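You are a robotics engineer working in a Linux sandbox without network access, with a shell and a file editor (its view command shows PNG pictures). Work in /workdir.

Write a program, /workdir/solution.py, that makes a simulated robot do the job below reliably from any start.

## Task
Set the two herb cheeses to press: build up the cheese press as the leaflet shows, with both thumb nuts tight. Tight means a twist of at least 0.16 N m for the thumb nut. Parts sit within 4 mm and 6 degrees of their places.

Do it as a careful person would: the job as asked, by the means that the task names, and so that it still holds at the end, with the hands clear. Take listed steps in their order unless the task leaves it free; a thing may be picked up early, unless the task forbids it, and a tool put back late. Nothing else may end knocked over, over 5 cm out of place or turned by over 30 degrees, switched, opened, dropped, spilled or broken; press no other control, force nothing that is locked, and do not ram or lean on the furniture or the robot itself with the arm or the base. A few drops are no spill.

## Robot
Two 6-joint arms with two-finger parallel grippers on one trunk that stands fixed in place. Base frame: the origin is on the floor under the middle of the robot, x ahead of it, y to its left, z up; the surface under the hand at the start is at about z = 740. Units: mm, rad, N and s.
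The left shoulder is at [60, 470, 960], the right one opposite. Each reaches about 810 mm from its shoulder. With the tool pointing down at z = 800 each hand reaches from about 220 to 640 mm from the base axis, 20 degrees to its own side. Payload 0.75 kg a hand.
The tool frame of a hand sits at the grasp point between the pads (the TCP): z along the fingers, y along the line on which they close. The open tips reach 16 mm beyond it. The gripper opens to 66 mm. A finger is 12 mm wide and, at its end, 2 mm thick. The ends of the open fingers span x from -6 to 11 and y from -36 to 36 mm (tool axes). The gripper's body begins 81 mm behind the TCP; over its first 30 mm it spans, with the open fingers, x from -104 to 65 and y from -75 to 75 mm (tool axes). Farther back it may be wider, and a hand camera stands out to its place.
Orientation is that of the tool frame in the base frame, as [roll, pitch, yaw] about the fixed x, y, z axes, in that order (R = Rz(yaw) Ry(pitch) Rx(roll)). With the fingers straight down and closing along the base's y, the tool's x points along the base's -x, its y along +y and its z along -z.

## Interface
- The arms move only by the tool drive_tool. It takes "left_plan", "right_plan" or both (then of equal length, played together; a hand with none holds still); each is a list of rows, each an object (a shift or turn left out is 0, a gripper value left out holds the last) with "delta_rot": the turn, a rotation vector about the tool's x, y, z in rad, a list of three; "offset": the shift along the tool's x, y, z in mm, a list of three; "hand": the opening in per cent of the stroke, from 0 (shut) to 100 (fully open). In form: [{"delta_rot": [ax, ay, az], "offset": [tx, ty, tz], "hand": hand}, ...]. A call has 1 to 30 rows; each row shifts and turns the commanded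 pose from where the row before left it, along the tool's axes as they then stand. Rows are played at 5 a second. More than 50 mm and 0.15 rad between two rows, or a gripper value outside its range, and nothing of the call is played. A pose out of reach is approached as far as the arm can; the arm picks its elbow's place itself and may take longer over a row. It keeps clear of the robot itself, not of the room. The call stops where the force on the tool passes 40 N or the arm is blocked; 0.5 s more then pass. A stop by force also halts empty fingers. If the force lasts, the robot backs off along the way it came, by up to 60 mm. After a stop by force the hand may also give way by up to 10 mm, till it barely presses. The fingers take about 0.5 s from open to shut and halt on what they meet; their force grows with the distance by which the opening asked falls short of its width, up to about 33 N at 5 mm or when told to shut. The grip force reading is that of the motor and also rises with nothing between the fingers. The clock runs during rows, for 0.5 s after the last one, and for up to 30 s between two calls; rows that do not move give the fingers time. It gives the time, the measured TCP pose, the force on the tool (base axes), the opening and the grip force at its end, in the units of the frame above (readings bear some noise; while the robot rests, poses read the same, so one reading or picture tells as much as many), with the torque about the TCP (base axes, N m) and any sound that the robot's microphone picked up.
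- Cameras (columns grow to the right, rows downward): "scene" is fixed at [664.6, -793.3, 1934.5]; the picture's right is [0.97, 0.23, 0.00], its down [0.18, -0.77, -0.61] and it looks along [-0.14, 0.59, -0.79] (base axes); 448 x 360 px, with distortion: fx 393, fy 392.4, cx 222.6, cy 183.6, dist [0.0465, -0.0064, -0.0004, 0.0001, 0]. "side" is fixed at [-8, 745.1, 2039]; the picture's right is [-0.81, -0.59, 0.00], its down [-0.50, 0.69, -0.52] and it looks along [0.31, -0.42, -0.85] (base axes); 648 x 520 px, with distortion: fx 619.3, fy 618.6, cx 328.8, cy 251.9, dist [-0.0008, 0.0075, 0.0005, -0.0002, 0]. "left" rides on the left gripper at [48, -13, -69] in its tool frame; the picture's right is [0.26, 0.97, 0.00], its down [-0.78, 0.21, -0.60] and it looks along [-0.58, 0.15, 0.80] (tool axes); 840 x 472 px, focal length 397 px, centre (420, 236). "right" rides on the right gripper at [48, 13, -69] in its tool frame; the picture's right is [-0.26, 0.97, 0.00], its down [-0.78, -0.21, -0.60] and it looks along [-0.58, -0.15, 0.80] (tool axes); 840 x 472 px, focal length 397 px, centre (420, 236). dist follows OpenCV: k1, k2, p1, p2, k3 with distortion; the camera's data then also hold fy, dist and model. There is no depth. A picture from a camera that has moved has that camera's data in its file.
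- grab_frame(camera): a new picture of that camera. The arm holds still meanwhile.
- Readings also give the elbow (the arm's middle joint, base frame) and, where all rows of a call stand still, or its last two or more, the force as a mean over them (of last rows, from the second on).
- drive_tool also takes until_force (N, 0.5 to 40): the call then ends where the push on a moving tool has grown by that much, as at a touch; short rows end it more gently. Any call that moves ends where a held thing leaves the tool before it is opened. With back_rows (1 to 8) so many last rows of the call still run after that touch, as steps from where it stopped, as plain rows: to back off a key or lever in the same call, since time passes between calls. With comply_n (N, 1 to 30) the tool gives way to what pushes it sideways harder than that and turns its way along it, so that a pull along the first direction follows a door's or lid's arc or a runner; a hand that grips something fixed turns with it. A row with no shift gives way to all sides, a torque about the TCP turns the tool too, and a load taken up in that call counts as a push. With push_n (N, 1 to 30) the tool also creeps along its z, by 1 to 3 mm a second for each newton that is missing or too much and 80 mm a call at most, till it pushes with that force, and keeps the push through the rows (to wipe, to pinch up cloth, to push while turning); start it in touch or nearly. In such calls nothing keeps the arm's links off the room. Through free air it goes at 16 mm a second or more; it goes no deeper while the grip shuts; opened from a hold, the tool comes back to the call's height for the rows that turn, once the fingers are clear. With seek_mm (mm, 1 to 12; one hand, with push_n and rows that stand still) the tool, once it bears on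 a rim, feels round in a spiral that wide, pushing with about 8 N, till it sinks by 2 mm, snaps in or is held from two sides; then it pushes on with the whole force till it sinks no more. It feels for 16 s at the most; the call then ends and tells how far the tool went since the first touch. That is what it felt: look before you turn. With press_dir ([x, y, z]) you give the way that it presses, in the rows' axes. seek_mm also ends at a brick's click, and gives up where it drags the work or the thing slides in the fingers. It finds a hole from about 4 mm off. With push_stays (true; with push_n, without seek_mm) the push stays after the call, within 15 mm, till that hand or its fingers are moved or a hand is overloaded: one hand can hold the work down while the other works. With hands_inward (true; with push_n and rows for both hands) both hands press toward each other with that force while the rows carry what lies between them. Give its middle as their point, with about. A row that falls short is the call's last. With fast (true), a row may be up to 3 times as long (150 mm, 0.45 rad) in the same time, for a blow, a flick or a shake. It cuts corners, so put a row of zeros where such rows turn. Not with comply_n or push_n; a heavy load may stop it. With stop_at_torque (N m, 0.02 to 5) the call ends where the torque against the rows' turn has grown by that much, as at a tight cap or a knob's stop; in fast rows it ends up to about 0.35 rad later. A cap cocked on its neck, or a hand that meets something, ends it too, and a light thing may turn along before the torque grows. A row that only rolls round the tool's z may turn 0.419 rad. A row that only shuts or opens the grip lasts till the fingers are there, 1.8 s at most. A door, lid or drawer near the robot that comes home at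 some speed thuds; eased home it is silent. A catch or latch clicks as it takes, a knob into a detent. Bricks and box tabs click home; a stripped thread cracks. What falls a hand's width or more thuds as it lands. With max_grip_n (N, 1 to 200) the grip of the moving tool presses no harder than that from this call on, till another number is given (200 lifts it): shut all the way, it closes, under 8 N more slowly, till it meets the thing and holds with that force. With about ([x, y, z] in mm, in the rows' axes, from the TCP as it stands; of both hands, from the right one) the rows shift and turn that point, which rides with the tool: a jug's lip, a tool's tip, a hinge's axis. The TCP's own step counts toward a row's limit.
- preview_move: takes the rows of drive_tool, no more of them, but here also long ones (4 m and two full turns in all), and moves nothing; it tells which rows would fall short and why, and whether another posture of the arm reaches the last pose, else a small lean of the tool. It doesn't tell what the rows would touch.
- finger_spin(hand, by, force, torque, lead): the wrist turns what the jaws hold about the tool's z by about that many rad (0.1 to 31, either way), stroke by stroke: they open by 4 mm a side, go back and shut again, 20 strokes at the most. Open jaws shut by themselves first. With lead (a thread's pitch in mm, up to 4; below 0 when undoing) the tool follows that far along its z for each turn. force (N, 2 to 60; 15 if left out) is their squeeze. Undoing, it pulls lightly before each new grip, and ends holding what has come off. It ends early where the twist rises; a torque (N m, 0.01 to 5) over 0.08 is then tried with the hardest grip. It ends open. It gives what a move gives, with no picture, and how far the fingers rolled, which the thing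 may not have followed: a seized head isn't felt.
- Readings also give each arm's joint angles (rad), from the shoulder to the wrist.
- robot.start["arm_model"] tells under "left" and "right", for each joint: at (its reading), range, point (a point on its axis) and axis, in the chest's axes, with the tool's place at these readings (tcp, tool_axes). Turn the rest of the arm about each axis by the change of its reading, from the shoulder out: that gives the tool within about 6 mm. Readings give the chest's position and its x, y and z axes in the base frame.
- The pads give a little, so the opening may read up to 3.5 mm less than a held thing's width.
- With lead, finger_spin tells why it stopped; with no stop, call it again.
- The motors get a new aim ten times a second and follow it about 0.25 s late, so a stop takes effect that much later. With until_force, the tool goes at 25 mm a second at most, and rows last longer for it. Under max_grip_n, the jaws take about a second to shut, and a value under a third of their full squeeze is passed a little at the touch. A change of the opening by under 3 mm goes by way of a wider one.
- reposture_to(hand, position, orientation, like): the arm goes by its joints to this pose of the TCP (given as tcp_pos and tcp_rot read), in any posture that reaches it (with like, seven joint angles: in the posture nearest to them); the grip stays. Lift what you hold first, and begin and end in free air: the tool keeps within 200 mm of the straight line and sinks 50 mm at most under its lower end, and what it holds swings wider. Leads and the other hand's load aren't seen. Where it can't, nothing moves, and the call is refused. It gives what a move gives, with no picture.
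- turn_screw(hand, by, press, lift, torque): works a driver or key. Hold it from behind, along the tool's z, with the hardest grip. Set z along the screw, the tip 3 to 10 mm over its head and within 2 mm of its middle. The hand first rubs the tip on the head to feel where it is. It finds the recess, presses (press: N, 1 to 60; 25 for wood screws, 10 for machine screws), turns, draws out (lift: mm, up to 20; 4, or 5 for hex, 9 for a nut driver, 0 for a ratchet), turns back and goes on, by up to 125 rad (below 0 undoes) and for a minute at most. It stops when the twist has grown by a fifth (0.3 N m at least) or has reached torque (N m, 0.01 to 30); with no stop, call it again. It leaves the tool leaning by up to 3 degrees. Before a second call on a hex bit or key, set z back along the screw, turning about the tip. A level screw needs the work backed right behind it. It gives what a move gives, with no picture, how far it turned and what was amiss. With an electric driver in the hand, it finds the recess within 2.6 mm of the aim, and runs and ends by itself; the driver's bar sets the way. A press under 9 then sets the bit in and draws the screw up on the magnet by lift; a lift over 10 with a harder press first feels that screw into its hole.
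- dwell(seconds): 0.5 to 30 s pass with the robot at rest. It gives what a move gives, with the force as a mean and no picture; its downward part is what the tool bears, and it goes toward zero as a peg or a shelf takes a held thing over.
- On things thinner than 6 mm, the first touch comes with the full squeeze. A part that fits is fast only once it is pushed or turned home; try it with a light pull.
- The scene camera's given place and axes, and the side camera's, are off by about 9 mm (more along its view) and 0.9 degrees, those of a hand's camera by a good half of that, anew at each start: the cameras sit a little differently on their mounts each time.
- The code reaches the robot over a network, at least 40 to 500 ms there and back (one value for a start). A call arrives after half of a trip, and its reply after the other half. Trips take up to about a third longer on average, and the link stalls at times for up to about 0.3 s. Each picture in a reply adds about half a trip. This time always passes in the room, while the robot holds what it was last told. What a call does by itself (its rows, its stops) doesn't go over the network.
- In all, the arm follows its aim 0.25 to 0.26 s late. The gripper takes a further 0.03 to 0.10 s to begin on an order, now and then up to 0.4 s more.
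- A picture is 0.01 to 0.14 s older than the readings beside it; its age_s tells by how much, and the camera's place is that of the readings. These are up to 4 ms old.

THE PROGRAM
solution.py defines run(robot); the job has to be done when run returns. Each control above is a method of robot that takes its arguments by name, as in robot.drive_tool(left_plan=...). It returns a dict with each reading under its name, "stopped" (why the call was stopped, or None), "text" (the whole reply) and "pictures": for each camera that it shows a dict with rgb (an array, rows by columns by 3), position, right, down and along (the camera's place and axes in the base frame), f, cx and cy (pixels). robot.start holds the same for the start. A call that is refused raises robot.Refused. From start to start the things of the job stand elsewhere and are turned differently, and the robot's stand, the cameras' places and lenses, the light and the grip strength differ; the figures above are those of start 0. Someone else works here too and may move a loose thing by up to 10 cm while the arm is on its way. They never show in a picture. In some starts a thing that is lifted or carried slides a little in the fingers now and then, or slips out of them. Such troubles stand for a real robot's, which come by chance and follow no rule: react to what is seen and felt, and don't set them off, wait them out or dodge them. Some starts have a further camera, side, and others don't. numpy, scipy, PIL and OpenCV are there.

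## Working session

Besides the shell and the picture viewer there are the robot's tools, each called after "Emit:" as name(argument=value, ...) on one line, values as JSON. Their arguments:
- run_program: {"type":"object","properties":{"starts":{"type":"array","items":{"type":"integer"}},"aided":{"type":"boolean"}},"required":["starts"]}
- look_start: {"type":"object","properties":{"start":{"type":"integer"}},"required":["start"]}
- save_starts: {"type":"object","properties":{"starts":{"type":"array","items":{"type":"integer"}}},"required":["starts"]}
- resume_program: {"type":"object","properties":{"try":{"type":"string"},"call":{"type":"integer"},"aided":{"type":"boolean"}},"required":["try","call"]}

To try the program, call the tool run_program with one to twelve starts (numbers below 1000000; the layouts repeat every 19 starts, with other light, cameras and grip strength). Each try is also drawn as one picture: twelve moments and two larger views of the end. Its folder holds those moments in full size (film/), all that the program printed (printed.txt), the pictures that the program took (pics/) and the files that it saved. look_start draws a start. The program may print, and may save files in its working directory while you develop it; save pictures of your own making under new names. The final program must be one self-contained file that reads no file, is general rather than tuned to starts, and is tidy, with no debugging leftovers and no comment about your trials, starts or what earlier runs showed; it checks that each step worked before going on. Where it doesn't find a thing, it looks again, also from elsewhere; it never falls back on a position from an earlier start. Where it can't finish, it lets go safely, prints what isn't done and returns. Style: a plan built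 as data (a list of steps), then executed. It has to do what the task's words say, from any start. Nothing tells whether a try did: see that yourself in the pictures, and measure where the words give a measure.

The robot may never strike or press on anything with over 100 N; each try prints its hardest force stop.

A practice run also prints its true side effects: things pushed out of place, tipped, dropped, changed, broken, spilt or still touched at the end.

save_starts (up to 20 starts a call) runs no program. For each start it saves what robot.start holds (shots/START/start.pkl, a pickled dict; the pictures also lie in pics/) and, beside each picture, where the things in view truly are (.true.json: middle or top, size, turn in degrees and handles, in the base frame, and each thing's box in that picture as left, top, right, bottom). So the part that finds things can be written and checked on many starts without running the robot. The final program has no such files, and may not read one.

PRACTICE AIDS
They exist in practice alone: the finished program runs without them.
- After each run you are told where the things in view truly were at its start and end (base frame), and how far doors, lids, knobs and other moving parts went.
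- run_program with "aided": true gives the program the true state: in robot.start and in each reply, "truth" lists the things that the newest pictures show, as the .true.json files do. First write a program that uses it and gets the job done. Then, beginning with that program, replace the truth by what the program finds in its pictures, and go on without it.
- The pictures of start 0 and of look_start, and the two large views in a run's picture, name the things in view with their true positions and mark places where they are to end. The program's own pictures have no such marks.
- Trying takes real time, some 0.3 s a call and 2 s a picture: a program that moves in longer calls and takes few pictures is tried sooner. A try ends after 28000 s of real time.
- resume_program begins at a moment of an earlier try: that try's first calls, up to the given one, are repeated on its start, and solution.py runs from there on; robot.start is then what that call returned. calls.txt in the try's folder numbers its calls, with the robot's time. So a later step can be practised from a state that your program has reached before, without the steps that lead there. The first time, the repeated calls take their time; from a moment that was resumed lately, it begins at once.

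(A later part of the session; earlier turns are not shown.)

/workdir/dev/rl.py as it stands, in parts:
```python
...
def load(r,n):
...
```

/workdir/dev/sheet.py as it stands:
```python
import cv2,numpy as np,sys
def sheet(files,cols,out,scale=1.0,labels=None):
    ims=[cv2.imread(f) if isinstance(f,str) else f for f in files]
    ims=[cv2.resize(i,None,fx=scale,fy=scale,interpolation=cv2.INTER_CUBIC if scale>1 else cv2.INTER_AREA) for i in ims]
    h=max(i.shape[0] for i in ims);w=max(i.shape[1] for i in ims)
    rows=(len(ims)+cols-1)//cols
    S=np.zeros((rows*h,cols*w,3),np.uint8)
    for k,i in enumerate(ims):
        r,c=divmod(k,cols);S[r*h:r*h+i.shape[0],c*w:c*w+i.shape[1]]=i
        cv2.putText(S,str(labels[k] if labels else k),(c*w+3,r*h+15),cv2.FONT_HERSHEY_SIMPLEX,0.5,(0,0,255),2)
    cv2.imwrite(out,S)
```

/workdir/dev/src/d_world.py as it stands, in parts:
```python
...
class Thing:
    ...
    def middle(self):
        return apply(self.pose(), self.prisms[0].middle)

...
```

```bash
cd /workdir/dev; cat rl.py; cat src/c_vision.py
```

```text
# replay a look offline: rl.py run call -> returns job, arm, picture
from dbg import *
import os
def rundir(r): return glob.glob('/workdir/runs/%03d_start*'%int(r))[0] if str(r).isdigit() else glob.glob('/workdir/runs/%s'%r)[0]
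def load(r,n):
    d=rundir(r);n=int(n)
    _,job=pickle.load(open(d+'/look_%04d.pkl'%n,'rb'))
    upgrade(job)
    side,q,op,tint,widest=job.dbg
    arm=[a for a in job.arms if a.side==side][0]
    rgb=cv2.imread(d+'/raw_%04d.png'%n)[...,::-1]
    pic=Picture(rgb,q,op,tint);pic.mask_fingers(arm.mount)
    return job,arm,pic,widest
sol.trace=lambda *a,**k:None

# ---------------------------------------------------------------------------- pictures

FOCAL, CENTRE, SIZE = 397.1, np.array([419.5, 235.5]), np.array([840, 472])

# Colours as the log of red and of blue over green, taken against the table's.
SHADES = [  # name, middle, spread, range of the log of brightness
    ("table", (0.0, 0.0), (0.04, 0.06), (-1.3, 9)), ("pale", (0.16, 0.08), (0.04, 0.07), (-0.6, 9)),
    ("dark", (0.15, 0.12), (0.1, 0.1), (-9, -0.6)), ("red", (1.3, -0.15), (0.28, 0.2), (-9, 9)),
    ("tan", (0.41, -0.32), (0.07, 0.16), (-1.4, 9)), ("tan", (0.38, -1.2), (0.1, 0.3), (-1.8, 9)),
    ("blue", (-0.8, 0.62), (0.22, 0.08), (-9, 9)), ("blue", (-0.36, 0.85), (0.16, 0.14), (-9, 9)),
]
COLOURS = ["pale", "dark", "red", "tan", "blue"]
LABEL = {name: number for number, name in enumerate(["table", *COLOURS, "unseen"])}
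TABLE_TINT = np.array([-0.115, -0.15, 5.2])


def pixels_of(points):
    """Pixels of points that are given in the camera's frame."""
    return points[..., :2] / np.maximum(points[..., 2:], 1.0) * FOCAL + CENTRE


def rays_of(camera, pixels):
    return np.c_[(pixels - CENTRE) / FOCAL, np.ones(len(pixels))] @ camera[:3, :3].T


def on_level(camera, pixels, height):
    """Where the pixels' rays meet a level plane."""
    rays = rays_of(camera, pixels)
    return camera[:3, 3] + rays * (height - camera[2, 3]) / np.minimum(rays[:, 2:], -1e-3)


def lookup(image, pixels, *layers):
    columns, rows = (np.clip(np.rint(pixels[..., i]).astype(int), 0, SIZE[i] - 1) for i in (0, 1))
    return image[(rows, columns, *layers)]


def paint(mask, points, value):
    """Fill the convex hull of points that are given in the camera's frame."""
    points = points[points[:, 2] > 4]
    if len(points) > 2:
        cv2.fillConvexPoly(mask, cv2.convexHull(pixels_of(points).round().astype(np.int32)), value)


def profiles(image, pixels, normals, steps):
    grid = (pixels[:, None] + normals[:, None] * steps[None, :, None]).astype(np.float32)
    return cv2.remap(image, grid[..., 0], grid[..., 1], cv2.INTER_LINEAR, borderMode=cv2.BORDER_REPLICATE)


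def peaks(strength, steps, windows, least):
    """The strongest peak near the middle of each row, and whether it is a real one."""
    best = (strength * np.exp(-0.5 * (steps / windows[:, None]) ** 2)
            * (abs(steps) <= windows[:, None] + 0.5))[:, 1:-1].argmax(1) + 1
    before, top, after = (strength[np.arange(len(best)), best + i] for i in (-1, 0, 1))
    fine = np.clip(0.5 * (before - after) / np.minimum(before - 2 * top + after, -1e-6), -1, 1)
    return steps[best] + fine * (steps[1] - steps[0]), (top > least) & (top >= np.maximum(before, after))


class Picture:
    """A hand camera's picture with its colour labels and the arm's readings at that moment."""

    def __init__(self, rgb, joints, opening, tint):
        self.joints, self.opening, self.camera = joints, opening, None
        self.image = cv2.GaussianBlur(rgb.astype(np.float32), (0, 0), 0.7)
        red, green, blue = cv2.split(np.log(self.image + 8))
        tones = [red - green, blue - green, green]
        sparse = np.stack([tone[::4, ::4].ravel() for tone in tones], 1)
        for spread in (0.08, 0.05):
            like = (norm(sparse[:, :2] - tint[:2], axis=1) < spread) & (abs(sparse[:, 2] - tint[2]) < 0.5)
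            if like.sum() > 1200:
                tint = np.median(sparse[like], 0)
        self.tint = tint
        reds, blues, light = (tone - np.float32(level) for tone, level in zip(tones, tint))
        misfit = np.stack([abs(reds - middle[0]) / spread[0] + abs(blues - middle[1]) / spread[1]
                           + np.float32(50) * ((light < least) | (light > most))
                           for _, middle, spread, (least, most) in SHADES])
        self.labels = np.array([LABEL[shade[0]] for shade in SHADES], np.uint8)[misfit.argmin(0)]
        self.labels[(self.labels == LABEL["table"]) & (self.image[..., 0] > 250)] = LABEL["pale"]  # overexposed

    def mask_fingers(self, mount):
        mask = np.zeros_like(self.labels)
        for piece in finger_pieces(self.opening):
            paint(mask, apply(inv(mount), piece), 1)
        mask = cv2.dilate(mask, np.ones((9, 9), np.uint8))
        mask[:3] = mask[-3:] = mask[:, :3] = mask[:, -3:] = 1
        self.labels[mask > 0] = LABEL["unseen"]

    def edge_distances(self):
        """For each of eight directions, every pixel's distance from an edge with that normal."""
        shades = self.image - 0.6 * self.image.mean(2, keepdims=True)
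        slopes = np.array([cv2.Sobel(shades, -1, *order, scale=8) for order in ((1, 0), (0, 1))])
        slopes = np.take_along_axis(slopes, norm(slopes, axis=0).argmax(2)[None, ..., None], 3)[..., 0].astype(np.int16)
        plain, normals = cv2.Canny(*slopes, 90, 130, L2gradient=True) == 0, np.arctan2(slopes[1], slopes[0])
        return np.dstack([cv2.distanceTransform((plain | (abs(np.sin(normals - angle)) > 0.35)).astype(np.uint8),
                                                cv2.DIST_L2, 3) for angle in np.arange(8) * np.pi / 8])

    def sharp_edges(self, pixels, normals, windows):
        """Offsets along the normals to the nearest change of colour or brightness."""
        steps = np.arange(-windows.max() - 1.5, windows.max() + 1.6, 0.5)
        shades = profiles(self.image, pixels, normals, steps)
        change = shades[:, 2:] - shades[:, :-2]
        return peaks(norm(change - 0.6 * change.mean(2, keepdims=True), axis=2), steps[1:-1], windows, 2.5)

    def colour_edges(self, pixels, normals, windows, colours):
        """Offsets along the normals to the nearest place where a colour ends."""
        steps = np.arange(-round(windows.max()) - 4.5, round(windows.max()) + 5)
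        labels = lookup(self.labels, pixels[:, None] + normals[:, None] * steps[None, :, None])
        inside = labels == colours[:, None]
        outside = np.where(labels == LABEL["table"], 1, 0.7 * (~inside & (labels != LABEL["unseen"])))
        count = len(steps) - 5
        strength = (sum(inside[:, i:i + count] for i in range(3)) * sum(outside[:, i:i + count] for i in range(3, 6)))
        return peaks(strength / 9, steps[2:-3] + 0.5, windows, 0.4)


def robust_step(slopes, offsets, scale, information, pull):
    """One Gauss-Newton step that discounts outliers, with the information that results.
    Columns of the slopes beyond the state are biases of unit spread, which are eliminated."""
    size = len(pull)
    prior = np.eye(slopes.shape[1])
    prior[:size, :size] = information
    step, pull = np.zeros(len(prior)), np.pad(pull, (0, len(prior) - size))
    for _ in range(4):
        weights = 0.3 / (scale ** 2 + (offsets - slopes @ step) ** 2)
        total = prior + slopes.T @ (slopes * weights[:, None])
        step = np.linalg.solve(total, slopes.T @ (weights * offsets) + pull)
    return step[:size], total[:size, :size] - total[:size, size:] @ inv(total[size:, size:]) @ total[size:, :size]


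def in_picture(camera, points, normals):
    """Pixels of edge points, the edges' normals there, and pixels per mm of the points' motion."""
    local, across = (points - camera[:3, 3]) @ camera[:3, :3], normals @ camera[:3, :2]
    gain = FOCAL / np.maximum(local[:, 2], 1) / np.maximum(norm(across, axis=1), 1e-3)
    return pixels_of(local), unit(across), normals * gain[:, None]


def motion_slopes(points, gradients, origin, axes):
    """Pixels per mm and per rad of a shift and a turn about the origin, given in these axes."""
    return np.c_[gradients @ axes, cross(points - origin, gradients) @ axes]


def find_mount(pictures, nominal):
    """The camera's true place on the hand, from the outlines of the open fingers."""
    lines = np.array([[(7.8, 2.2, 16.5), (14.2, 15.7, -15)], [(-2, 0, 16.5), (7.8, 0, 16.5)],
                      [(-2, 0, 16.5), (-13.2, 3, -15)]]) + (0, pictures[0].opening / 2, 0)
    lines = np.vstack([lines, lines * (1, -1, 1)])
    points = np.vstack([np.linspace(*line, 16)[1:-1] for line in lines])
    along = np.repeat(lines[:, 1] - lines[:, 0], 14, 0)
    core = np.repeat([lines[:3].mean((0, 1)), lines[3:].mean((0, 1))], 42, 0)
    brightness = np.median([picture.image.max(2) for picture in pictures], 0)
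    information = np.diag(np.r_[4, 4, 11, [0.45 * DEG] * 3] ** -2.0)
    results = []
    for x, y, depth in corners((-5, 5), (-5, 5), (-22, -7, 7, 20)):
        error = np.array([x, y, depth, 0, 0, 0])
        for window in (45, 30, 16, 8, 4, 2, 2):
            mount = nominal @ frame(error[:3], error[3:])
            normals = unit(cross(along, points - mount[:3, 3]))
            normals *= np.sign(((points - core) * normals).sum(1))[:, None]
            pixels, across, gradients = in_picture(mount, points, normals)
            steps = np.arange(-window - 1.5, window + 1.6, 0.5)
            shades = profiles(brightness, pixels, across, steps)
            offsets, found = peaks(shades[:, 2:] - shades[:, :-2], steps[1:-1], np.full(len(points), window), 8)
            slopes = -motion_slopes(points, gradients, mount[:3, 3], mount[:3, :3])
            error += robust_step(slopes[found], offsets[found], max(window / 4, 0.3), information,
                                 -information @ error)[0]
        results.append(((found & (abs(offsets) < 1)).sum(), nominal @ frame(error[:3], error[3:])))
    find_mount.dbg = sorted(r[0] for r in results)[::-1]  #dbg
    return max(results, key=lambda result: result[0])[1]


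def blobs_of(mask):
    """The contours of a mask's patches, without specks and threads."""
    mask = cv2.morphologyEx(mask.astype(np.uint8), cv2.MORPH_CLOSE, np.ones((3, 3), np.uint8))
    mask = cv2.morphologyEx(mask, cv2.MORPH_OPEN, np.ones((5, 5), np.uint8))
    contours = cv2.findContours(mask, cv2.RETR_EXTERNAL, cv2.CHAIN_APPROX_NONE)[0]
    return [contour[:, 0].astype(np.float32) for contour in contours if len(contour) >= 20]


def landmarks(picture, camera):
    """Kind and middle pixel of each patch that is wholly in view and has the size of a known thing."""
    cut = cv2.dilate((picture.labels == LABEL["unseen"]).astype(np.uint8), np.ones((7, 7), np.uint8))
    marks = []
    for colour in COLOURS:
        for blob in blobs_of(picture.labels == LABEL[colour]):
            ground = on_level(camera, blob, TABLE).astype(np.float32)
            moments = cv2.moments(ground[:, :2].copy())
            middle = np.array([moments["m10"], moments["m01"], TABLE * moments["m00"]]) / max(moments["m00"], 1)
            if lookup(cut, blob).mean() > 0.05 or norm(middle - camera[:3, 3]) > 750:
                continue
            misfits = {}
            for name, kind in KINDS.items():
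                if kind.colour == colour:
                    shape = pixels_of(apply(inv(camera), kind.prisms[0].vertices + middle)).astype(np.float32)
                    misfits[name] = abs(np.log(cv2.contourArea(cv2.convexHull(shape)) / cv2.contourArea(blob)))
            if min(misfits.values()) < 0.5:
                marks.append((min(misfits, key=misfits.get), pixels_of(apply(inv(camera), middle))))
    return marks


def bare_outline(kind, pose, camera):
    """Pixels and normals of the line along which a thing of this kind would meet its background."""
    eye = apply(inv(pose), camera[:3, 3])
    prisms = [prism for prism in KINDS[kind].prisms if not prism.faint]
    pieces = []
    for prism in prisms:
        points, normals, keep = prism.edges(eye)
        for other in prisms:
            if other is not prism:
                keep &= ~other.hides(eye, eye + 3 * (points - eye))
        pieces.append(np.c_[points, normals][keep])
    pieces = np.vstack(pieces)
    pixels, across, _ = in_picture(camera, apply(pose, pieces[:, :3]), pieces[:, 3:] @ pose[:3, :3].T)
    keep = thinned(pixels, max(2, np.ptp(pixels, axis=0).sum() / 45))
    return pixels[keep], across[keep]


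def thinned(pixels, spacing):
    """Picks points of a run so that they lie about that many pixels apart."""
    length = np.r_[0, np.cumsum(norm(np.diff(pixels, axis=0), axis=1))]
    return np.diff(length // spacing, prepend=-1) > 0


def nearness(edges, pixels, across, slack):
    """For each point of an outline: whether an edge of its direction is near, 0 to 1."""
    directions = np.rint(np.arctan2(across[:, 1], across[:, 0]) * 8 / np.pi).astype(int) % 8
    return 1 / (1 + (lookup(edges, pixels, directions) / slack) ** 4)


def contrast(labels, colour, pixels, across, slack, edges=None):
    """For each point of an outline: how well it parts the colour from a background, 0 to 1.
    Given the distances from edges, these count as well, even with the same colour behind them."""
    inner, outer = (lookup(labels, pixels + sign * slack * across) for sign in (-1, 1))
    background = np.full(len(LABEL), 0.55)
    background[[LABEL["table"], LABEL["dark"]]] = 1, 0.85
    background[LABEL[colour]] = 0
    parting = background[outer]
    if edges is not None:
        parting = np.maximum(parting, 0.9 * nearness(edges, pixels, across, slack))
    return np.where((inner != LABEL["unseen"]) & (outer != LABEL["unseen"]), (inner == LABEL[colour]) * parting, 0.35)


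def slack_for(kind, camera, point):
    """How many pixels an outline may be off in a rough match."""
    size = np.sqrt(np.prod(np.ptp(KINDS[kind].prisms[0].rim[:, :2], axis=0)))
    return max(2.5, 0.06 * size * FOCAL / apply(inv(camera), point)[2])


def score_of(kind, pose, labels, camera, edges=None):
    return contrast(labels, KINDS[kind].colour, *bare_outline(kind, pose, camera),
                    slack_for(kind, camera, pose[:3, 3]), edges).mean()


def match(kind, rest, labels, camera, blob, edges=None):
    """The best score and pose of a thing of this kind, lying in its rest pose, on a blob of pixels."""
    colour, prism = KINDS[kind].colour, KINDS[kind].prisms[0]
    height = apply(rest, prism.middle)[2]
    ground = on_level(camera, blob, height)
    heading = cv2.minAreaRect(ground[:, :2].astype(np.float32))[2] * DEG
    turns = [0, np.pi / 2] if KINDS[kind].turns else [0]
    if abs(rest[2, 2]) < 0.9 or KINDS[kind].turns and edges is not None:
        turns = np.arange(24 // (KINDS[kind].turns or 1)) * np.pi / 12
    trials = [(ground.mean(0), heading + turn) for turn in turns]
    slack = slack_for(kind, camera, ground.mean(0))
    reach, step = np.minimum(np.ptp(blob, axis=0) / 2, 14 * slack) + slack * (1 if edges is None else 4), slack
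    for swing in (7 * DEG, 3 * DEG, 1.5 * DEG, 0):
        shifts = corners(*(np.arange(-(side // step), side // step + 1) * step for side in reach), (0,))[:, :2]
        results = []
        for middle, heading in trials:
            pose = frame(middle * (1, 1, 0), (0, 0, heading)) @ rest
            pixels, across = bare_outline(kind, pose, camera)
            scores = contrast(labels, colour, pixels + shifts[:, None], across, slack, edges).mean(1)
            pixel = pixels_of(apply(inv(camera), middle)) + shifts[scores >= scores.max() - 0.01].mean(0)
            results.append((scores.max(), on_level(camera, pixel[None], height)[0], heading))
        score, middle, heading = max(results, key=lambda result: result[0])
        if score < 0.35:
            break
        trials = [(middle, heading + turn) for turn in ((0, -swing, swing) if len(turns) > 1 else (0,))]
        reach, step = (2 * slack, 2 * slack), slack / 2
    return score, frame(middle * (1, 1, 0), (0, 0, heading)) @ rest
```

```bash
cd /workdir/runs; grep -v -E " (lower|lift|held|truth) " 034_start28/trace.txt | cut -c1-200 | awk '/first cheese/{p=1} p' | head -14; grep -v -E " (lower|lift|held|truth) " 034_start29/trace.txt | cut -c1-200 | awk '/first cheese/{p=1} p' | head -14; cd ../dev; cat > t50.py <<'EOF'
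from dbg import *
import sys
for r in sys.argv[1:]:
    fs=sorted(glob.glob('/workdir/runs/%s/ck_*.pkl'%r))
    for f in fs[:6]:
        n,job=pickle.load(open(f,'rb'))
        print(r,n,[(t.kind,t.middle().round().astype(int).tolist(),round(t.evidence,1),t.sure) for t in job.world.things if t.kind in('cheese','mould','slate')])
EOF
OMP_NUM_THREADS=1 python3 t50.py 034_start28 034_start29
```

```text
248 step name=fit the first cheese t=500.80 cpu=44.90 wall=396.98
256 guess start=[428.95 -56.00 766.07] at=[431.78 -58.53 807.04] axis=[-0.20 0.07 0.98] sighting=(1.72 0.59 0.99 0.66 22.80)
256 guess start=[437.24 -63.65 791.57] at=[426.33 -46.99 803.50] axis=[-0.40 0.73 -0.55] sighting=(0.79 0.55 1.00 0.42 9.80)
256 guess start=[433.05 -16.07 791.57] at=[424.89 -49.78 803.21] axis=[-0.53 -0.80 0.28] sighting=(1.05 0.62 1.00 0.42 17.20)
256 guess start=[345.00 -69.33 783.50] at=[333.13 -65.04 795.57] axis=[-0.64 0.72 0.26] sighting=(0.81 0.64 0.96 0.42 12.00)
256 guess start=[424.41 -41.60 766.07] at=[427.80 -63.40 795.53] axis=[-0.04 0.09 1.00] sighting=(1.85 0.42 0.93 0.93 -11.40)
256 guess start=[410.00 -27.09 758.00] at=[429.97 -52.83 803.75] axis=[-0.05 -0.27 0.96] sighting=(1.18 0.54 1.00 0.49 11.60)
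256 guess start=[323.92 -50.61 758.00] at=[323.92 -50.61 781.00] axis=[0.00 0.00 1.00] sighting=(0.00 0.00 0.00 0.00 0.00)
256 guess start=[411.95 -10.61 783.50] at=[425.11 -51.72 806.81] axis=[0.16 -0.84 0.52] sighting=(0.97 0.56 1.00 0.54 9.20)
256 guess start=[315.91 -55.42 765.50] at=[315.38 -54.84 781.83] axis=[0.02 1.00 -0.08] sighting=(0.18 0.57 1.00 0.14 2.40)
264 guess start=[428.95 -56.00 766.07] at=[431.18 -55.83 805.88] axis=[0.13 0.21 0.97] sighting=(1.71 0.53 0.56 0.56 -36.80)
264 guess start=[557.75 -251.02 765.50] at=[530.55 -239.40 772.53] axis=[-0.89 0.46 0.00] sighting=(1.00 0.57 0.96 0.37 10.00)
264 guess start=[523.70 -236.21 758.00] at=[530.15 -239.21 772.34] axis=[0.10 -0.04 0.99] sighting=(1.00 0.43 0.97 0.39 0.60)
264 guess start=[543.56 -247.28 783.50] at=[531.89 -240.21 770.63] axis=[-0.92 0.38 0.03] sighting=(1.00 0.61 0.99 0.35 14.40)
268 step name=fit the first cheese t=526.80 cpu=53.81 wall=434.59
277 guess start=[320.08 -54.39 766.10] at=[323.14 -54.77 807.61] axis=[-0.25 0.02 0.97] sighting=(1.64 0.32 0.98 0.88 -13.20)
277 guess start=[328.57 -23.04 791.60] at=[317.25 -49.16 800.32] axis=[-0.43 -0.89 0.17] sighting=(1.44 0.48 0.96 0.96 3.60)
277 guess start=[405.38 -52.54 783.50] at=[401.26 -53.50 788.67] axis=[0.67 0.69 -0.26] sighting=(1.85 0.26 0.92 0.92 -33.00)
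277 guess start=[323.36 -44.91 765.50] at=[319.52 -50.43 790.36] axis=[0.52 0.84 -0.13] sighting=(1.14 0.55 0.95 0.95 9.20)
277 guess start=[329.31 -64.90 791.60] at=[316.35 -50.74 816.54] axis=[-0.88 0.48 -0.06] sighting=(2.14 0.40 0.90 0.90 -14.60)
277 guess start=[423.80 -49.17 765.50] at=[419.33 -37.70 785.09] axis=[-0.12 0.98 0.17] sighting=(1.28 0.36 0.71 0.71 -33.80)
277 guess start=[285.45 -42.25 783.50] at=[317.06 -49.45 787.27] axis=[0.93 -0.33 -0.16] sighting=(1.47 0.44 0.90 0.90 -6.00)
277 guess start=[335.68 -86.62 791.60] at=[321.10 -53.33 813.82] axis=[-0.33 0.94 -0.01] sighting=(1.89 0.38 0.88 0.87 -22.00)
277 guess start=[424.83 -41.11 758.00] at=[404.42 -55.08 808.53] axis=[-0.12 -0.12 0.99] sighting=(1.70 0.57 1.00 0.96 20.00)
285 guess start=[320.08 -54.39 766.10] at=[324.65 -56.21 817.24] axis=[-0.08 -0.20 0.98] sighting=(1.95 0.40 0.96 0.96 -4.40)
285 guess start=[404.43 -61.98 783.50] at=[404.80 -52.30 787.53] axis=[0.45 0.76 -0.47] sighting=(1.41 0.54 0.91 0.91 5.60)
285 guess start=[405.13 -50.84 765.50] at=[403.58 -53.51 792.62] axis=[0.43 0.82 -0.39] sighting=(1.45 0.48 0.87 0.87 -4.60)
285 guess start=[307.66 -65.41 783.50] at=[319.45 -52.42 794.69] axis=[0.64 0.69 0.35] sighting=(1.05 0.50 0.96 0.96 4.40)
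034_start28 49 [('slate', [451, -290, 744], np.float64(9.7), True), ('mould', [399, 412, 770], np.float64(6.4), True), ('cheese', [631, 19, 763], np.float64(5.8), True), ('mould', [601, 133, 770], np.float64(6.0), True)]
034_start28 115 [('slate', [451, -290, 744], np.float64(9.6), True), ('mould', [399, 413, 770], np.float64(6.4), True), ('cheese', [631, 19, 763], np.float64(5.8), True), ('mould', [601, 133, 770], np.float64(6.0), True)]
034_start28 162 [('slate', [451, -290, 744], np.float64(11.1), True), ('mould', [399, 412, 770], np.float64(6.4), True), ('cheese', [631, 19, 763], np.float64(5.8), True), ('mould', [601, 133, 770], np.float64(6.0), True)]
034_start28 201 [('slate', [451, -290, 744], np.float64(12.0), True), ('mould', [399, 412, 770], np.float64(6.4), True), ('cheese', [631, 19, 763], np.float64(7.6), True), ('mould', [429, -56, 792], np.float64(9.1), True)]
034_start28 248 [('slate', [451, -290, 744], np.float64(12.8), True), ('cheese', [631, 19, 763], np.float64(7.6), True), ('mould', [429, -56, 792], np.float64(10.2), True), ('cheese', [537, -242, 765], np.float64(1.9), False), ('mould', [344, -70, 792], np.float64(8.8), True)]
034_start29 48 [('slate', [499, -339, 744], np.float64(8.8), True), ('mould', [373, 176, 770], np.float64(7.6), True), ('cheese', [460, -187, 763], np.float64(10.7), True), ('mould', [674, 392, 770], np.float64(8.9), True)]
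034_start29 89 [('slate', [499, -339, 744], np.float64(8.8), True), ('mould', [373, 176, 770], np.float64(7.8), True), ('cheese', [460, -186, 763], np.float64(10.7), True), ('mould', [674, 392, 770], np.float64(9.0), True)]
034_start29 171 [('slate', [498, -338, 744], np.float64(9.0), True), ('mould', [373, 176, 770], np.float64(8.9), True), ('cheese', [459, -186, 763], np.float64(11.3), True), ('mould', [673, 392, 770], np.float64(9.0), True)]
034_start29 215 [('slate', [498, -339, 744], np.float64(9.2), True), ('cheese', [459, -186, 763], np.float64(11.8), True), ('mould', [673, 392, 770], np.float64(9.0), True), ('mould', [320, -54, 792], np.float64(12.1), True)]
034_start29 268 [('slate', [498, -338, 744], np.float64(9.2), True), ('cheese', [459, -186, 763], np.float64(12.2), True), ('mould', [320, -54, 792], np.float64(12.6), True), ('mould', [407, -55, 792], np.float64(4.7), True)]
```

```bash
cd /workdir/dev; cat ov.py; ls ../runs/034_start28/ov_00[0-4]* | tr '\n' ' '; ls ../runs/034_start28/ov_02[5-6]*; cat lab.py; cat rs.py
```

```text
import sys,glob
from sheet import sheet
d=glob.glob('/workdir/runs/%s*'%sys.argv[1])[0];sc=float(sys.argv[2])
f=[sorted(glob.glob(d+'/ov_%04d_*'%int(n)))[-1] for n in sys.argv[3:]]
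sheet(f,2 if sc>.65 else 3,'/workdir/view/a.png',sc,sys.argv[3:])
../runs/034_start28/ov_0041_001.jpg ../runs/034_start28/ov_0041_002.jpg ../runs/034_start28/ov_0041_003.jpg ../runs/034_start28/ov_0041_004.jpg ../runs/034_start28/ov_0041_005.jpg ../runs/034_start28/ov_0041_006.jpg ../runs/034_start28/ov_0041_007.jpg ../runs/034_start28/ov_0041_008.jpg ../runs/034_start28/ov_0041_009.jpg ../runs/034_start28/ov_0041_010.jpg ../runs/034_start28/ov_0041_011.jpg ../runs/034_start28/ov_0041_012.jpg ../runs/034_start28/ov_0041_013.jpg ../runs/034_start28/ov_0041_014.jpg ../runs/034_start28/ov_0041_015.jpg ../runs/034_start28/ov_0041_016.jpg ../runs/034_start28/ov_0044_017.jpg ../runs/034_start28/ov_0047_018.jpg ../runs/034_start28/ov_0049_019.jpg ../runs/034_start28/ov_0251_051.jpg
../runs/034_start28/ov_0253_052.jpg
../runs/034_start28/ov_0256_053.jpg
../runs/034_start28/ov_0259_054.jpg
../runs/034_start28/ov_0261_055.jpg
../runs/034_start28/ov_0264_056.jpg
../runs/034_start28/ov_0266_057.jpg
../runs/034_start28/ov_0268_058.jpg
from rl import *
import sys
ims=[]
for spec in sys.argv[1:]:
    r,n=spec.split(':');r=r if '_' in r else '032_start'+r
    if os.path.exists(rundir(r)+'/look_%04d.pkl'%int(n)): job,arm,pic,w=load(r,n)
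    else: pic=Picture(cv2.imread(rundir(r)+'/raw_%04d.png'%int(n))[...,::-1],None,66,TABLE_TINT)
    print(spec,pic.tint)
    ims.append(np.vstack([pic.image[...,::-1].astype(np.uint8),PAL[pic.labels]]))
sheet_=np.hstack(ims);sc=min(1,1700/sheet_.shape[1])
cv2.imwrite('/workdir/view/a.png',cv2.resize(sheet_,None,fx=sc,fy=sc,interpolation=cv2.INTER_AREA))
# replay the survey of a recorded run; compare with the truth
from rl import *
import json,sys,io
def camera_of(f):
    j=json.load(open(f));M=np.eye(4);R=np.array([j['right'],j['down'],j['along']]).T
    u,_,v=np.linalg.svd(R);M[:3,:3]=u@v;M[:3,3]=j['position'];return M
def recorded(r):
    d=rundir(r);raws=sorted(glob.glob(d+'/raw_*.png'));js=sorted(f for f in glob.glob(d+'/pics/*.json') if '/000_' not in f)
    js.sort(key=lambda f:int(f.split('/')[-1].split('_')[0]))
    mounts={}
    for raw,j in zip(raws,js):
        f=raw.replace('raw_','look_').replace('.png','.pkl')
        side=j.split('_')[-1][:-5]
        if side not in mounts and os.path.exists(f):
            s,q,*_=pickle.load(open(f,'rb'))[1].dbg;assert s==side
            mounts[side]=inv(forward(side,q))@camera_of(j)
    out=[]
    for raw,j in zip(raws,js):
        side=j.split('_')[-1][:-5]
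        out.append((int(raw[-8:-4]),side,backward(side,camera_of(j)@inv(mounts.get(side,MOUNTS[side]))),raw))
    return out
class R: start=None
def survey(r,skip=0):
    rec=recorded(r)[skip:];job=pickle.load(open(sorted(glob.glob(rundir(r)+'/ck_*.pkl'))[0],'rb'))[1]
    old=job.arms;job=Job.__new__(Job);job.arms=old
    for a in old: Chain.__init__(a,a.side)
    job.world,job.clutter,job.parts=World(job.arms),Clutter(),{}
    it=iter(rec);job.shown=[]
    def picture(arm):
        n,side,q,raw=next(it);assert side==arm.side,(n,side)
        arm.joints=q;p=Picture(cv2.imread(raw)[...,::-1],q,66.,arm.tint);arm.tint=p.tint;p.n=n;return p
    Arm.picture=picture;job.travel=lambda *a,**k:None
    sides=iter([x[1] for x in rec[16:]])
    sol.vantages=lambda arms,*a,**k:(([x for x in arms if x.side==s][0],None) for s in sides)
    sol.before_look=lambda *a:None
    sol.show=lambda job,arm,pic:job.shown.append((pic.n,overlay(job.world,arm,pic))) if KEEP else None
    try: job.survey()
    except Setback as e: print('SETBACK',e)
    return job
KEEP=False
def middle(t):
    V=np.vstack([p.vertices for p in t.prisms]);return apply(t.pose(),(V.min(0)+V.max(0))/2)
def compare(job,r):
    T={}
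    for f in sorted(glob.glob('/workdir/shots/%d/pics/*.true.json'%(int(r.split('start')[1])%19))):
        j=json.load(open(f))
        for t in j if isinstance(j,list) else j['things']: T[t['name'],tuple(t['centre'])]=t
    T=list(T.values());rows=[];extra=[]
    for t in job.world.things:
        c=[x for x in T if x['name'].split()[-1]==t.kind];x=min(c,key=lambda x:norm(x['centre']-middle(t))) if c else None
        if x is None or norm(x['centre']-middle(t))>40: extra.append((t.kind,middle(t).round().tolist(),round(t.evidence,1)))
        else: rows.append((t,np.array(x['centre']),middle(t)))
    A=np.array([x[1][:2] for x in rows]);B=np.array([x[2][:2] for x in rows]);a,b=A-A.mean(0),B-B.mean(0)
    th=np.arctan2((b[:,0]*a[:,1]-b[:,1]*a[:,0]).sum(),(a*b).sum());E=a-b@spin(th)[:2,:2].T
    e=norm(E,axis=1);w=np.argsort(-e)[:3]
    print(r,'n',len(rows),'rms %.1f'%np.sqrt((e**2).mean()),'base',[E[i].round(1) for i,x in enumerate(rows) if x[0].kind=='base'],'worst',[(rows[i][0].kind,round(float(e[i]),1)) for i in w],'extra',extra,
          np.round(job.parts['base'].sighting,2) if job.parts else '',flush=True)
if __name__=='__main__':
    for s in sys.argv[1:]:
        r=s if '_' in s else '032_start'+s
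        t=time.process_time();compare(survey(r),r)
```

```bash
cd /workdir/dev; python3 - <<'EOF'
from sheet import sheet
import glob
d='/workdir/runs/034_start28/'
sheet([d+x for x in ['ov_0041_010.jpg','ov_0041_011.jpg','ov_0041_013.jpg','ov_0041_014.jpg','ov_0251_051.jpg','ov_0253_052.jpg','ov_0256_053.jpg','ov_0259_054.jpg','ov_0264_056.jpg']],3,'/workdir/view/a.png',0.6,None)
EOF
```

```text
(no output)
```

View /workdir/view/a.png

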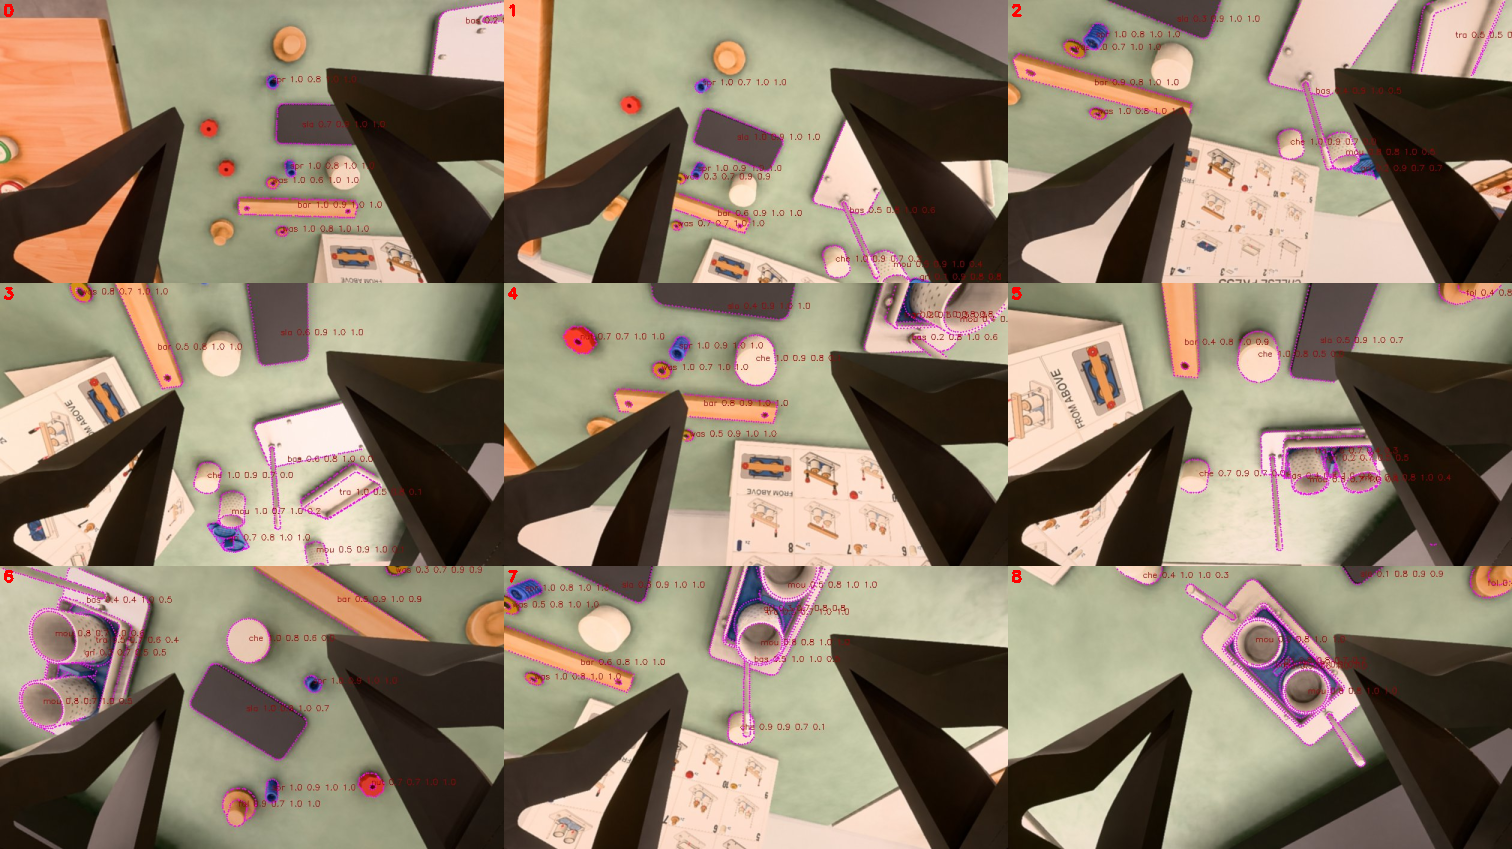

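```bash
cd /workdir/dev; ls ../runs/034_start28/raw_00* | tr '\n' ' ' | sed 's#../runs/034_start28/##g'; OMP_NUM_THREADS=1 python3 lab.py 034_start28:251 034_start28:256 034_start29:271; grep PAL dbg.py
```

```text
raw_0008.png raw_0010.png raw_0012.png raw_0014.png raw_0016.png raw_0018.png raw_0021.png raw_0023.png raw_0026.png raw_0028.png raw_0030.png raw_0032.png raw_0034.png raw_0036.png raw_0039.png raw_0041.png raw_0044.png raw_0047.png raw_0049.png raw_0053.png raw_0059.png raw_0072.png raw_0076.png raw_0086.png raw_0089.png raw_0091.png 034_start28:251 [-0.12 -0.15  5.2 ]
034_start28:256 [-0.12 -0.15  5.2 ]
PAL=np.array([(90,160,90),(255,255,255),(40,40,40),(0,0,255),(80,150,220),(255,0,0),(128,0,128)],np.uint8)[ WARN:0@0.585] global loadsave.cpp:275 findDecoder imread_('/workdir/runs/034_start29/raw_0271.png'): can't open/read file: check file path/integrity
Traceback (most recent call last):
  File "/workdir/dev/lab.py", line 7, in <module>
    else: pic=Picture(cv2.imread(rundir(r)+'/raw_%04d.png'%int(n))[...,::-1],None,66,TABLE_TINT)
                      ~~~~~~~~~~~~~~~~~~~~~~~~~~~~~~~~~~~~~~~~~~~~^^^^^^^^^^
TypeError: 'NoneType' object is not subscriptable
```

View /workdir/view/a.png

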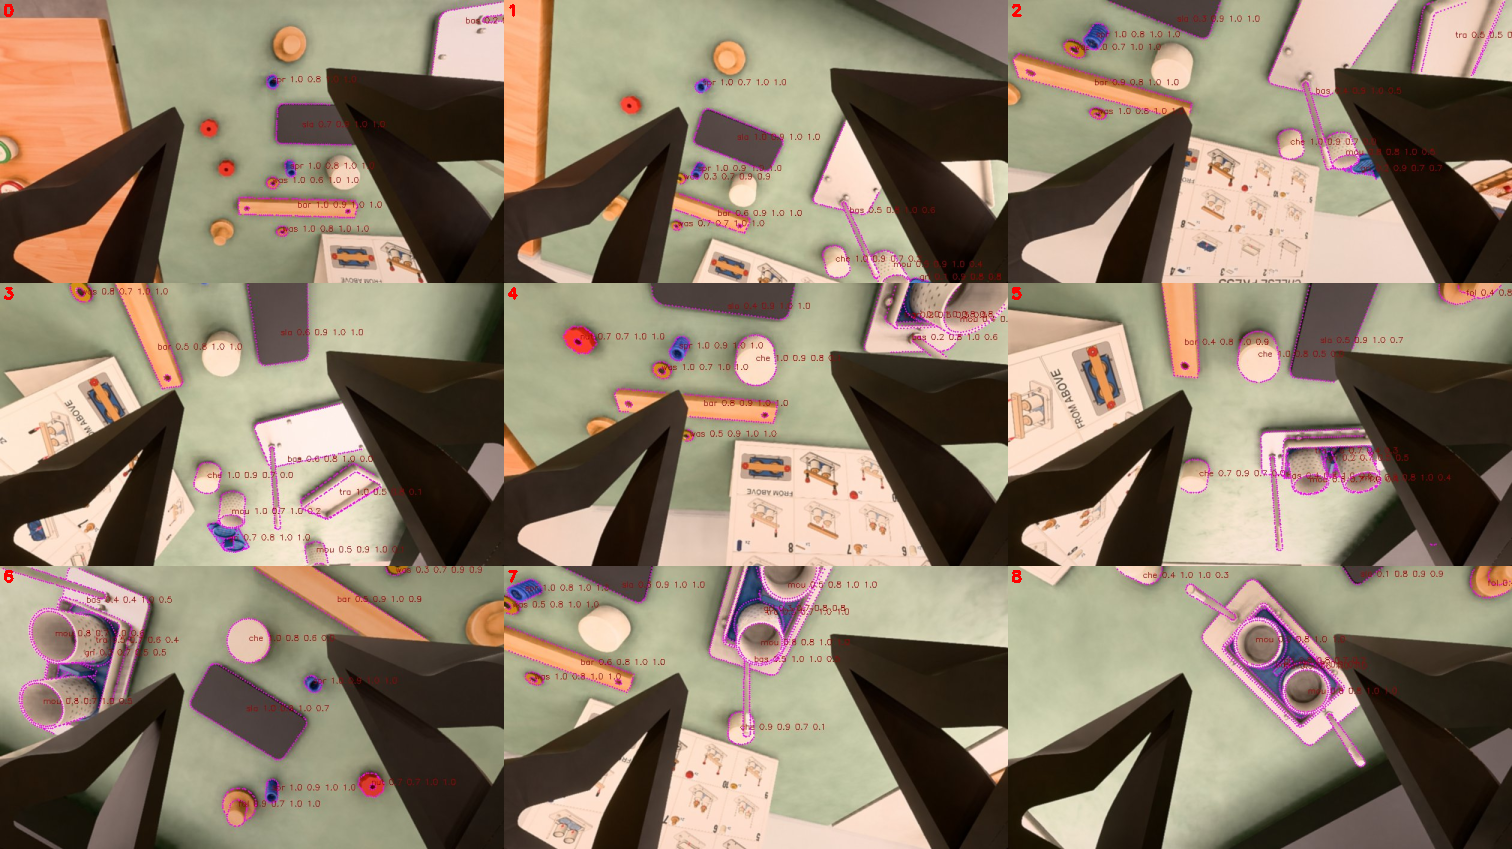

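```bash
cd /workdir/dev; cat > t51.py <<'EOF'
from dbg import *
import sys
def mode(rgb):
    im=cv2.GaussianBlur(rgb.astype(np.float32),(0,0),.7)[::4,::4].reshape(-1,3);L=np.log(im+8)
    T=np.c_[L[:,0]-L[:,1],L[:,2]-L[:,1],L[:,1]]
    return T
for d in sorted(glob.glob('/workdir/runs/03[24]_start*'),key=lambda s:int(s.split('start')[1])):
    raws=sorted(glob.glob(d+'/raw_*.png'))
    out=[]
    for grp in (raws[:8],raws[8:16]):
        T=np.vstack([mode(cv2.imread(f)[...,::-1]) for f in grp[:3]])
        T=T[(T[:,2]>4.3)&(T[:,0]<0.03)]
        t=np.median(T,0)
        for s in (.1,.05,.05): t=np.median(T[norm(T[:,:2]-t[:2],axis=1)<s],0)
        out.append(t)
    n,job=pickle.load(open(sorted(glob.glob(d+'/ck_*.pkl'))[0],'rb'))
    print(d[-11:],np.round(out,2).tolist(),[np.round(a.tint,2).tolist() for a in job.arms])
EOF
OMP_NUM_THREADS=1 python3 t51.py
```

```text
/032_start2 [[-0.11999999731779099, -0.14000000059604645, 5.110000133514404], [-0.10000000149011612, -0.12999999523162842, 5.199999809265137]] [[-0.11999999731779099, -0.15000000596046448, 4.960000038146973], [-0.10000000149011612, -0.10000000149011612, 5.210000038146973]]
/032_start3 [[-0.14000000059604645, -0.11999999731779099, 5.130000114440918], [-0.09000000357627869, -0.14000000059604645, 5.21999979019165]] [[-0.14000000059604645, -0.12999999523162842, 5.130000114440918], [-0.10000000149011612, -0.14000000059604645, 5.340000152587891]]
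/032_start4 [[-0.14000000059604645, -0.12999999523162842, 5.119999885559082], [-0.07000000029802322, -0.1599999964237213, 5.170000076293945]] [[-0.14000000059604645, -0.14000000059604645, 5.110000133514404], [-0.07000000029802322, -0.15000000596046448, 5.300000190734863]]
/032_start6 [[-0.12999999523162842, -0.1599999964237213, 5.210000038146973], [-0.10999999940395355, -0.20000000298023224, 5.150000095367432]] [[-0.12999999523162842, -0.1599999964237213, 5.199999809265137], [-0.10999999940395355, -0.1899999976158142, 5.159999847412109]]
/032_start7 [[-0.10000000149011612, -0.17000000178813934, 5.110000133514404], [-0.05999999865889549, -0.18000000715255737, 5.170000076293945]] [[-0.05999999865889549, -0.2199999988079071, 5.179999828338623], [-0.05000000074505806, -0.17000000178813934, 5.25]]
/032_start9 [[-0.07999999821186066, -0.18000000715255737, 5.320000171661377], [-0.03999999910593033, -0.1899999976158142, 5.360000133514404]] [[-0.07999999821186066, -0.1899999976158142, 5.309999942779541], [-0.05000000074505806, -0.1899999976158142, 5.380000114440918]]
032_start10 [[-0.14000000059604645, -0.18000000715255737, 5.300000190734863], [-0.07999999821186066, -0.1899999976158142, 5.099999904632568]] [[-0.14000000059604645, -0.1899999976158142, 5.289999961853027], [-0.07999999821186066, -0.1899999976158142, 5.130000114440918]]
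032_start12 [[-0.12999999523162842, -0.14000000059604645, 5.090000152587891], [-0.11999999731779099, -0.15000000596046448, 5.349999904632568]] [[-0.14000000059604645, -0.15000000596046448, 5.119999885559082], [-0.12999999523162842, -0.15000000596046448, 5.369999885559082]]
032_start15 [[-0.10000000149011612, -0.15000000596046448, 5.460000038146973], [-0.12999999523162842, -0.14000000059604645, 5.239999771118164]] [[-0.09000000357627869, -0.17000000178813934, 5.369999885559082], [-0.12999999523162842, -0.15000000596046448, 5.329999923706055]]
032_start16 [[-0.10999999940395355, -0.15000000596046448, 5.190000057220459], [-0.12999999523162842, -0.15000000596046448, 5.110000133514404]] [[-0.11999999731779099, -0.15000000596046448, 5.110000133514404], [-0.12999999523162842, -0.15000000596046448, 5.059999942779541]]
032_start19 [[-0.10999999940395355, -0.12999999523162842, 5.230000019073486], [-0.09000000357627869, -0.15000000596046448, 5.230000019073486]] [[-0.10999999940395355, -0.15000000596046448, 5.110000133514404], [-0.09000000357627869, -0.1599999964237213, 5.170000076293945]]
032_start20 [[-0.15000000596046448, -0.10000000149011612, 5.119999885559082], [-0.10999999940395355, -0.17000000178813934, 5.309999942779541]] [[-0.14000000059604645, -0.11999999731779099, 5.050000190734863], [-0.10999999940395355, -0.18000000715255737, 5.210000038146973]]
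034_start21 [[-0.05999999865889549, -0.18000000715255737, 5.010000228881836], [-0.09000000357627869, -0.18000000715255737, 5.159999847412109]] [[-0.07000000029802322, -0.20000000298023224, 4.909999847412109], [-0.09000000357627869, -0.18000000715255737, 5.179999828338623]]
034_start22 [[-0.12999999523162842, -0.14000000059604645, 5.139999866485596], [-0.11999999731779099, -0.11999999731779099, 5.230000019073486]] [[-0.14000000059604645, -0.15000000596046448, 5.079999923706055], [-0.11999999731779099, -0.11999999731779099, 5.260000228881836]]
034_start23 [[-0.07999999821186066, -0.1899999976158142, 5.360000133514404], [-0.09000000357627869, -0.20999999344348907, 5.300000190734863]] [[-0.07999999821186066, -0.20999999344348907, 5.239999771118164], [-0.07999999821186066, -0.1899999976158142, 5.389999866485596]]
034_start24 [[-0.09000000357627869, -0.1599999964237213, 5.139999866485596], [-0.10000000149011612, -0.1599999964237213, 5.230000019073486]] [[-0.09000000357627869, -0.18000000715255737, 4.980000019073486], [-0.10999999940395355, -0.17000000178813934, 5.210000038146973]]
034_start25 [[-0.11999999731779099, -0.1599999964237213, 5.079999923706055], [-0.1599999964237213, -0.14000000059604645, 5.349999904632568]] [[-0.11999999731779099, -0.1599999964237213, 5.039999961853027], [-0.1599999964237213, -0.11999999731779099, 5.389999866485596]]
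034_start26 [[-0.07999999821186066, -0.23000000417232513, 5.409999847412109], [-0.05999999865889549, -0.23000000417232513, 5.340000152587891]] [[-0.07999999821186066, -0.23999999463558197, 5.210000038146973], [-0.03999999910593033, -0.2199999988079071, 5.480000019073486]]
034_start27 [[-0.07000000029802322, -0.1899999976158142, 5.050000190734863], [-0.10000000149011612, -0.15000000596046448, 5.170000076293945]] [[-0.07000000029802322, -0.18000000715255737, 5.039999961853027], [-0.10999999940395355, -0.1599999964237213, 5.150000095367432]]
034_start28 [[-0.07999999821186066, -0.18000000715255737, 5.110000133514404], [-0.009999999776482582, -0.1899999976158142, 5.199999809265137]] [[-0.07999999821186066, -0.1899999976158142, 5.070000171661377], [-0.12, -0.15, 5.2]]
034_start29 [[-0.10999999940395355, -0.15000000596046448, 5.269999980926514], [-0.11999999731779099, -0.12999999523162842, 5.320000171661377]] [[-0.10999999940395355, -0.1599999964237213, 5.269999980926514], [-0.11999999731779099, -0.11999999731779099, 5.309999942779541]]
034_start30 [[-0.10999999940395355, -0.20999999344348907, 5.210000038146973], [-0.07999999821186066, -0.23000000417232513, 5.28000020980835]] [[-0.10999999940395355, -0.2199999988079071, 5.28000020980835], [-0.07000000029802322, -0.23999999463558197, 5.389999866485596]]
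034_start31 [[-0.12999999523162842, -0.1599999964237213, 5.099999904632568], [-0.09000000357627869, -0.18000000715255737, 5.210000038146973]] [[-0.14000000059604645, -0.17000000178813934, 5.050000190734863], [-0.07999999821186066, -0.1599999964237213, 5.269999980926514]]
034_start32 [[-0.15000000596046448, -0.14000000059604645, 5.179999828338623], [-0.11999999731779099, -0.17000000178813934, 5.159999847412109]] [[-0.15000000596046448, -0.1599999964237213, 5.110000133514404], [-0.12999999523162842, -0.1899999976158142, 5.119999885559082]]
```

```bash
cd /workdir/dev; python3 - <<'EOF'
from sheet import sheet
import glob
d='/workdir/runs/034_start29/'
fs=sorted(glob.glob(d+'ov_00[0-4]*'))
sheet([fs[i] for i in (3,4,9,10,11,12,13,14,15)],3,'/workdir/view/a.png',0.6,None)
EOF
```

```text
(no output)
```

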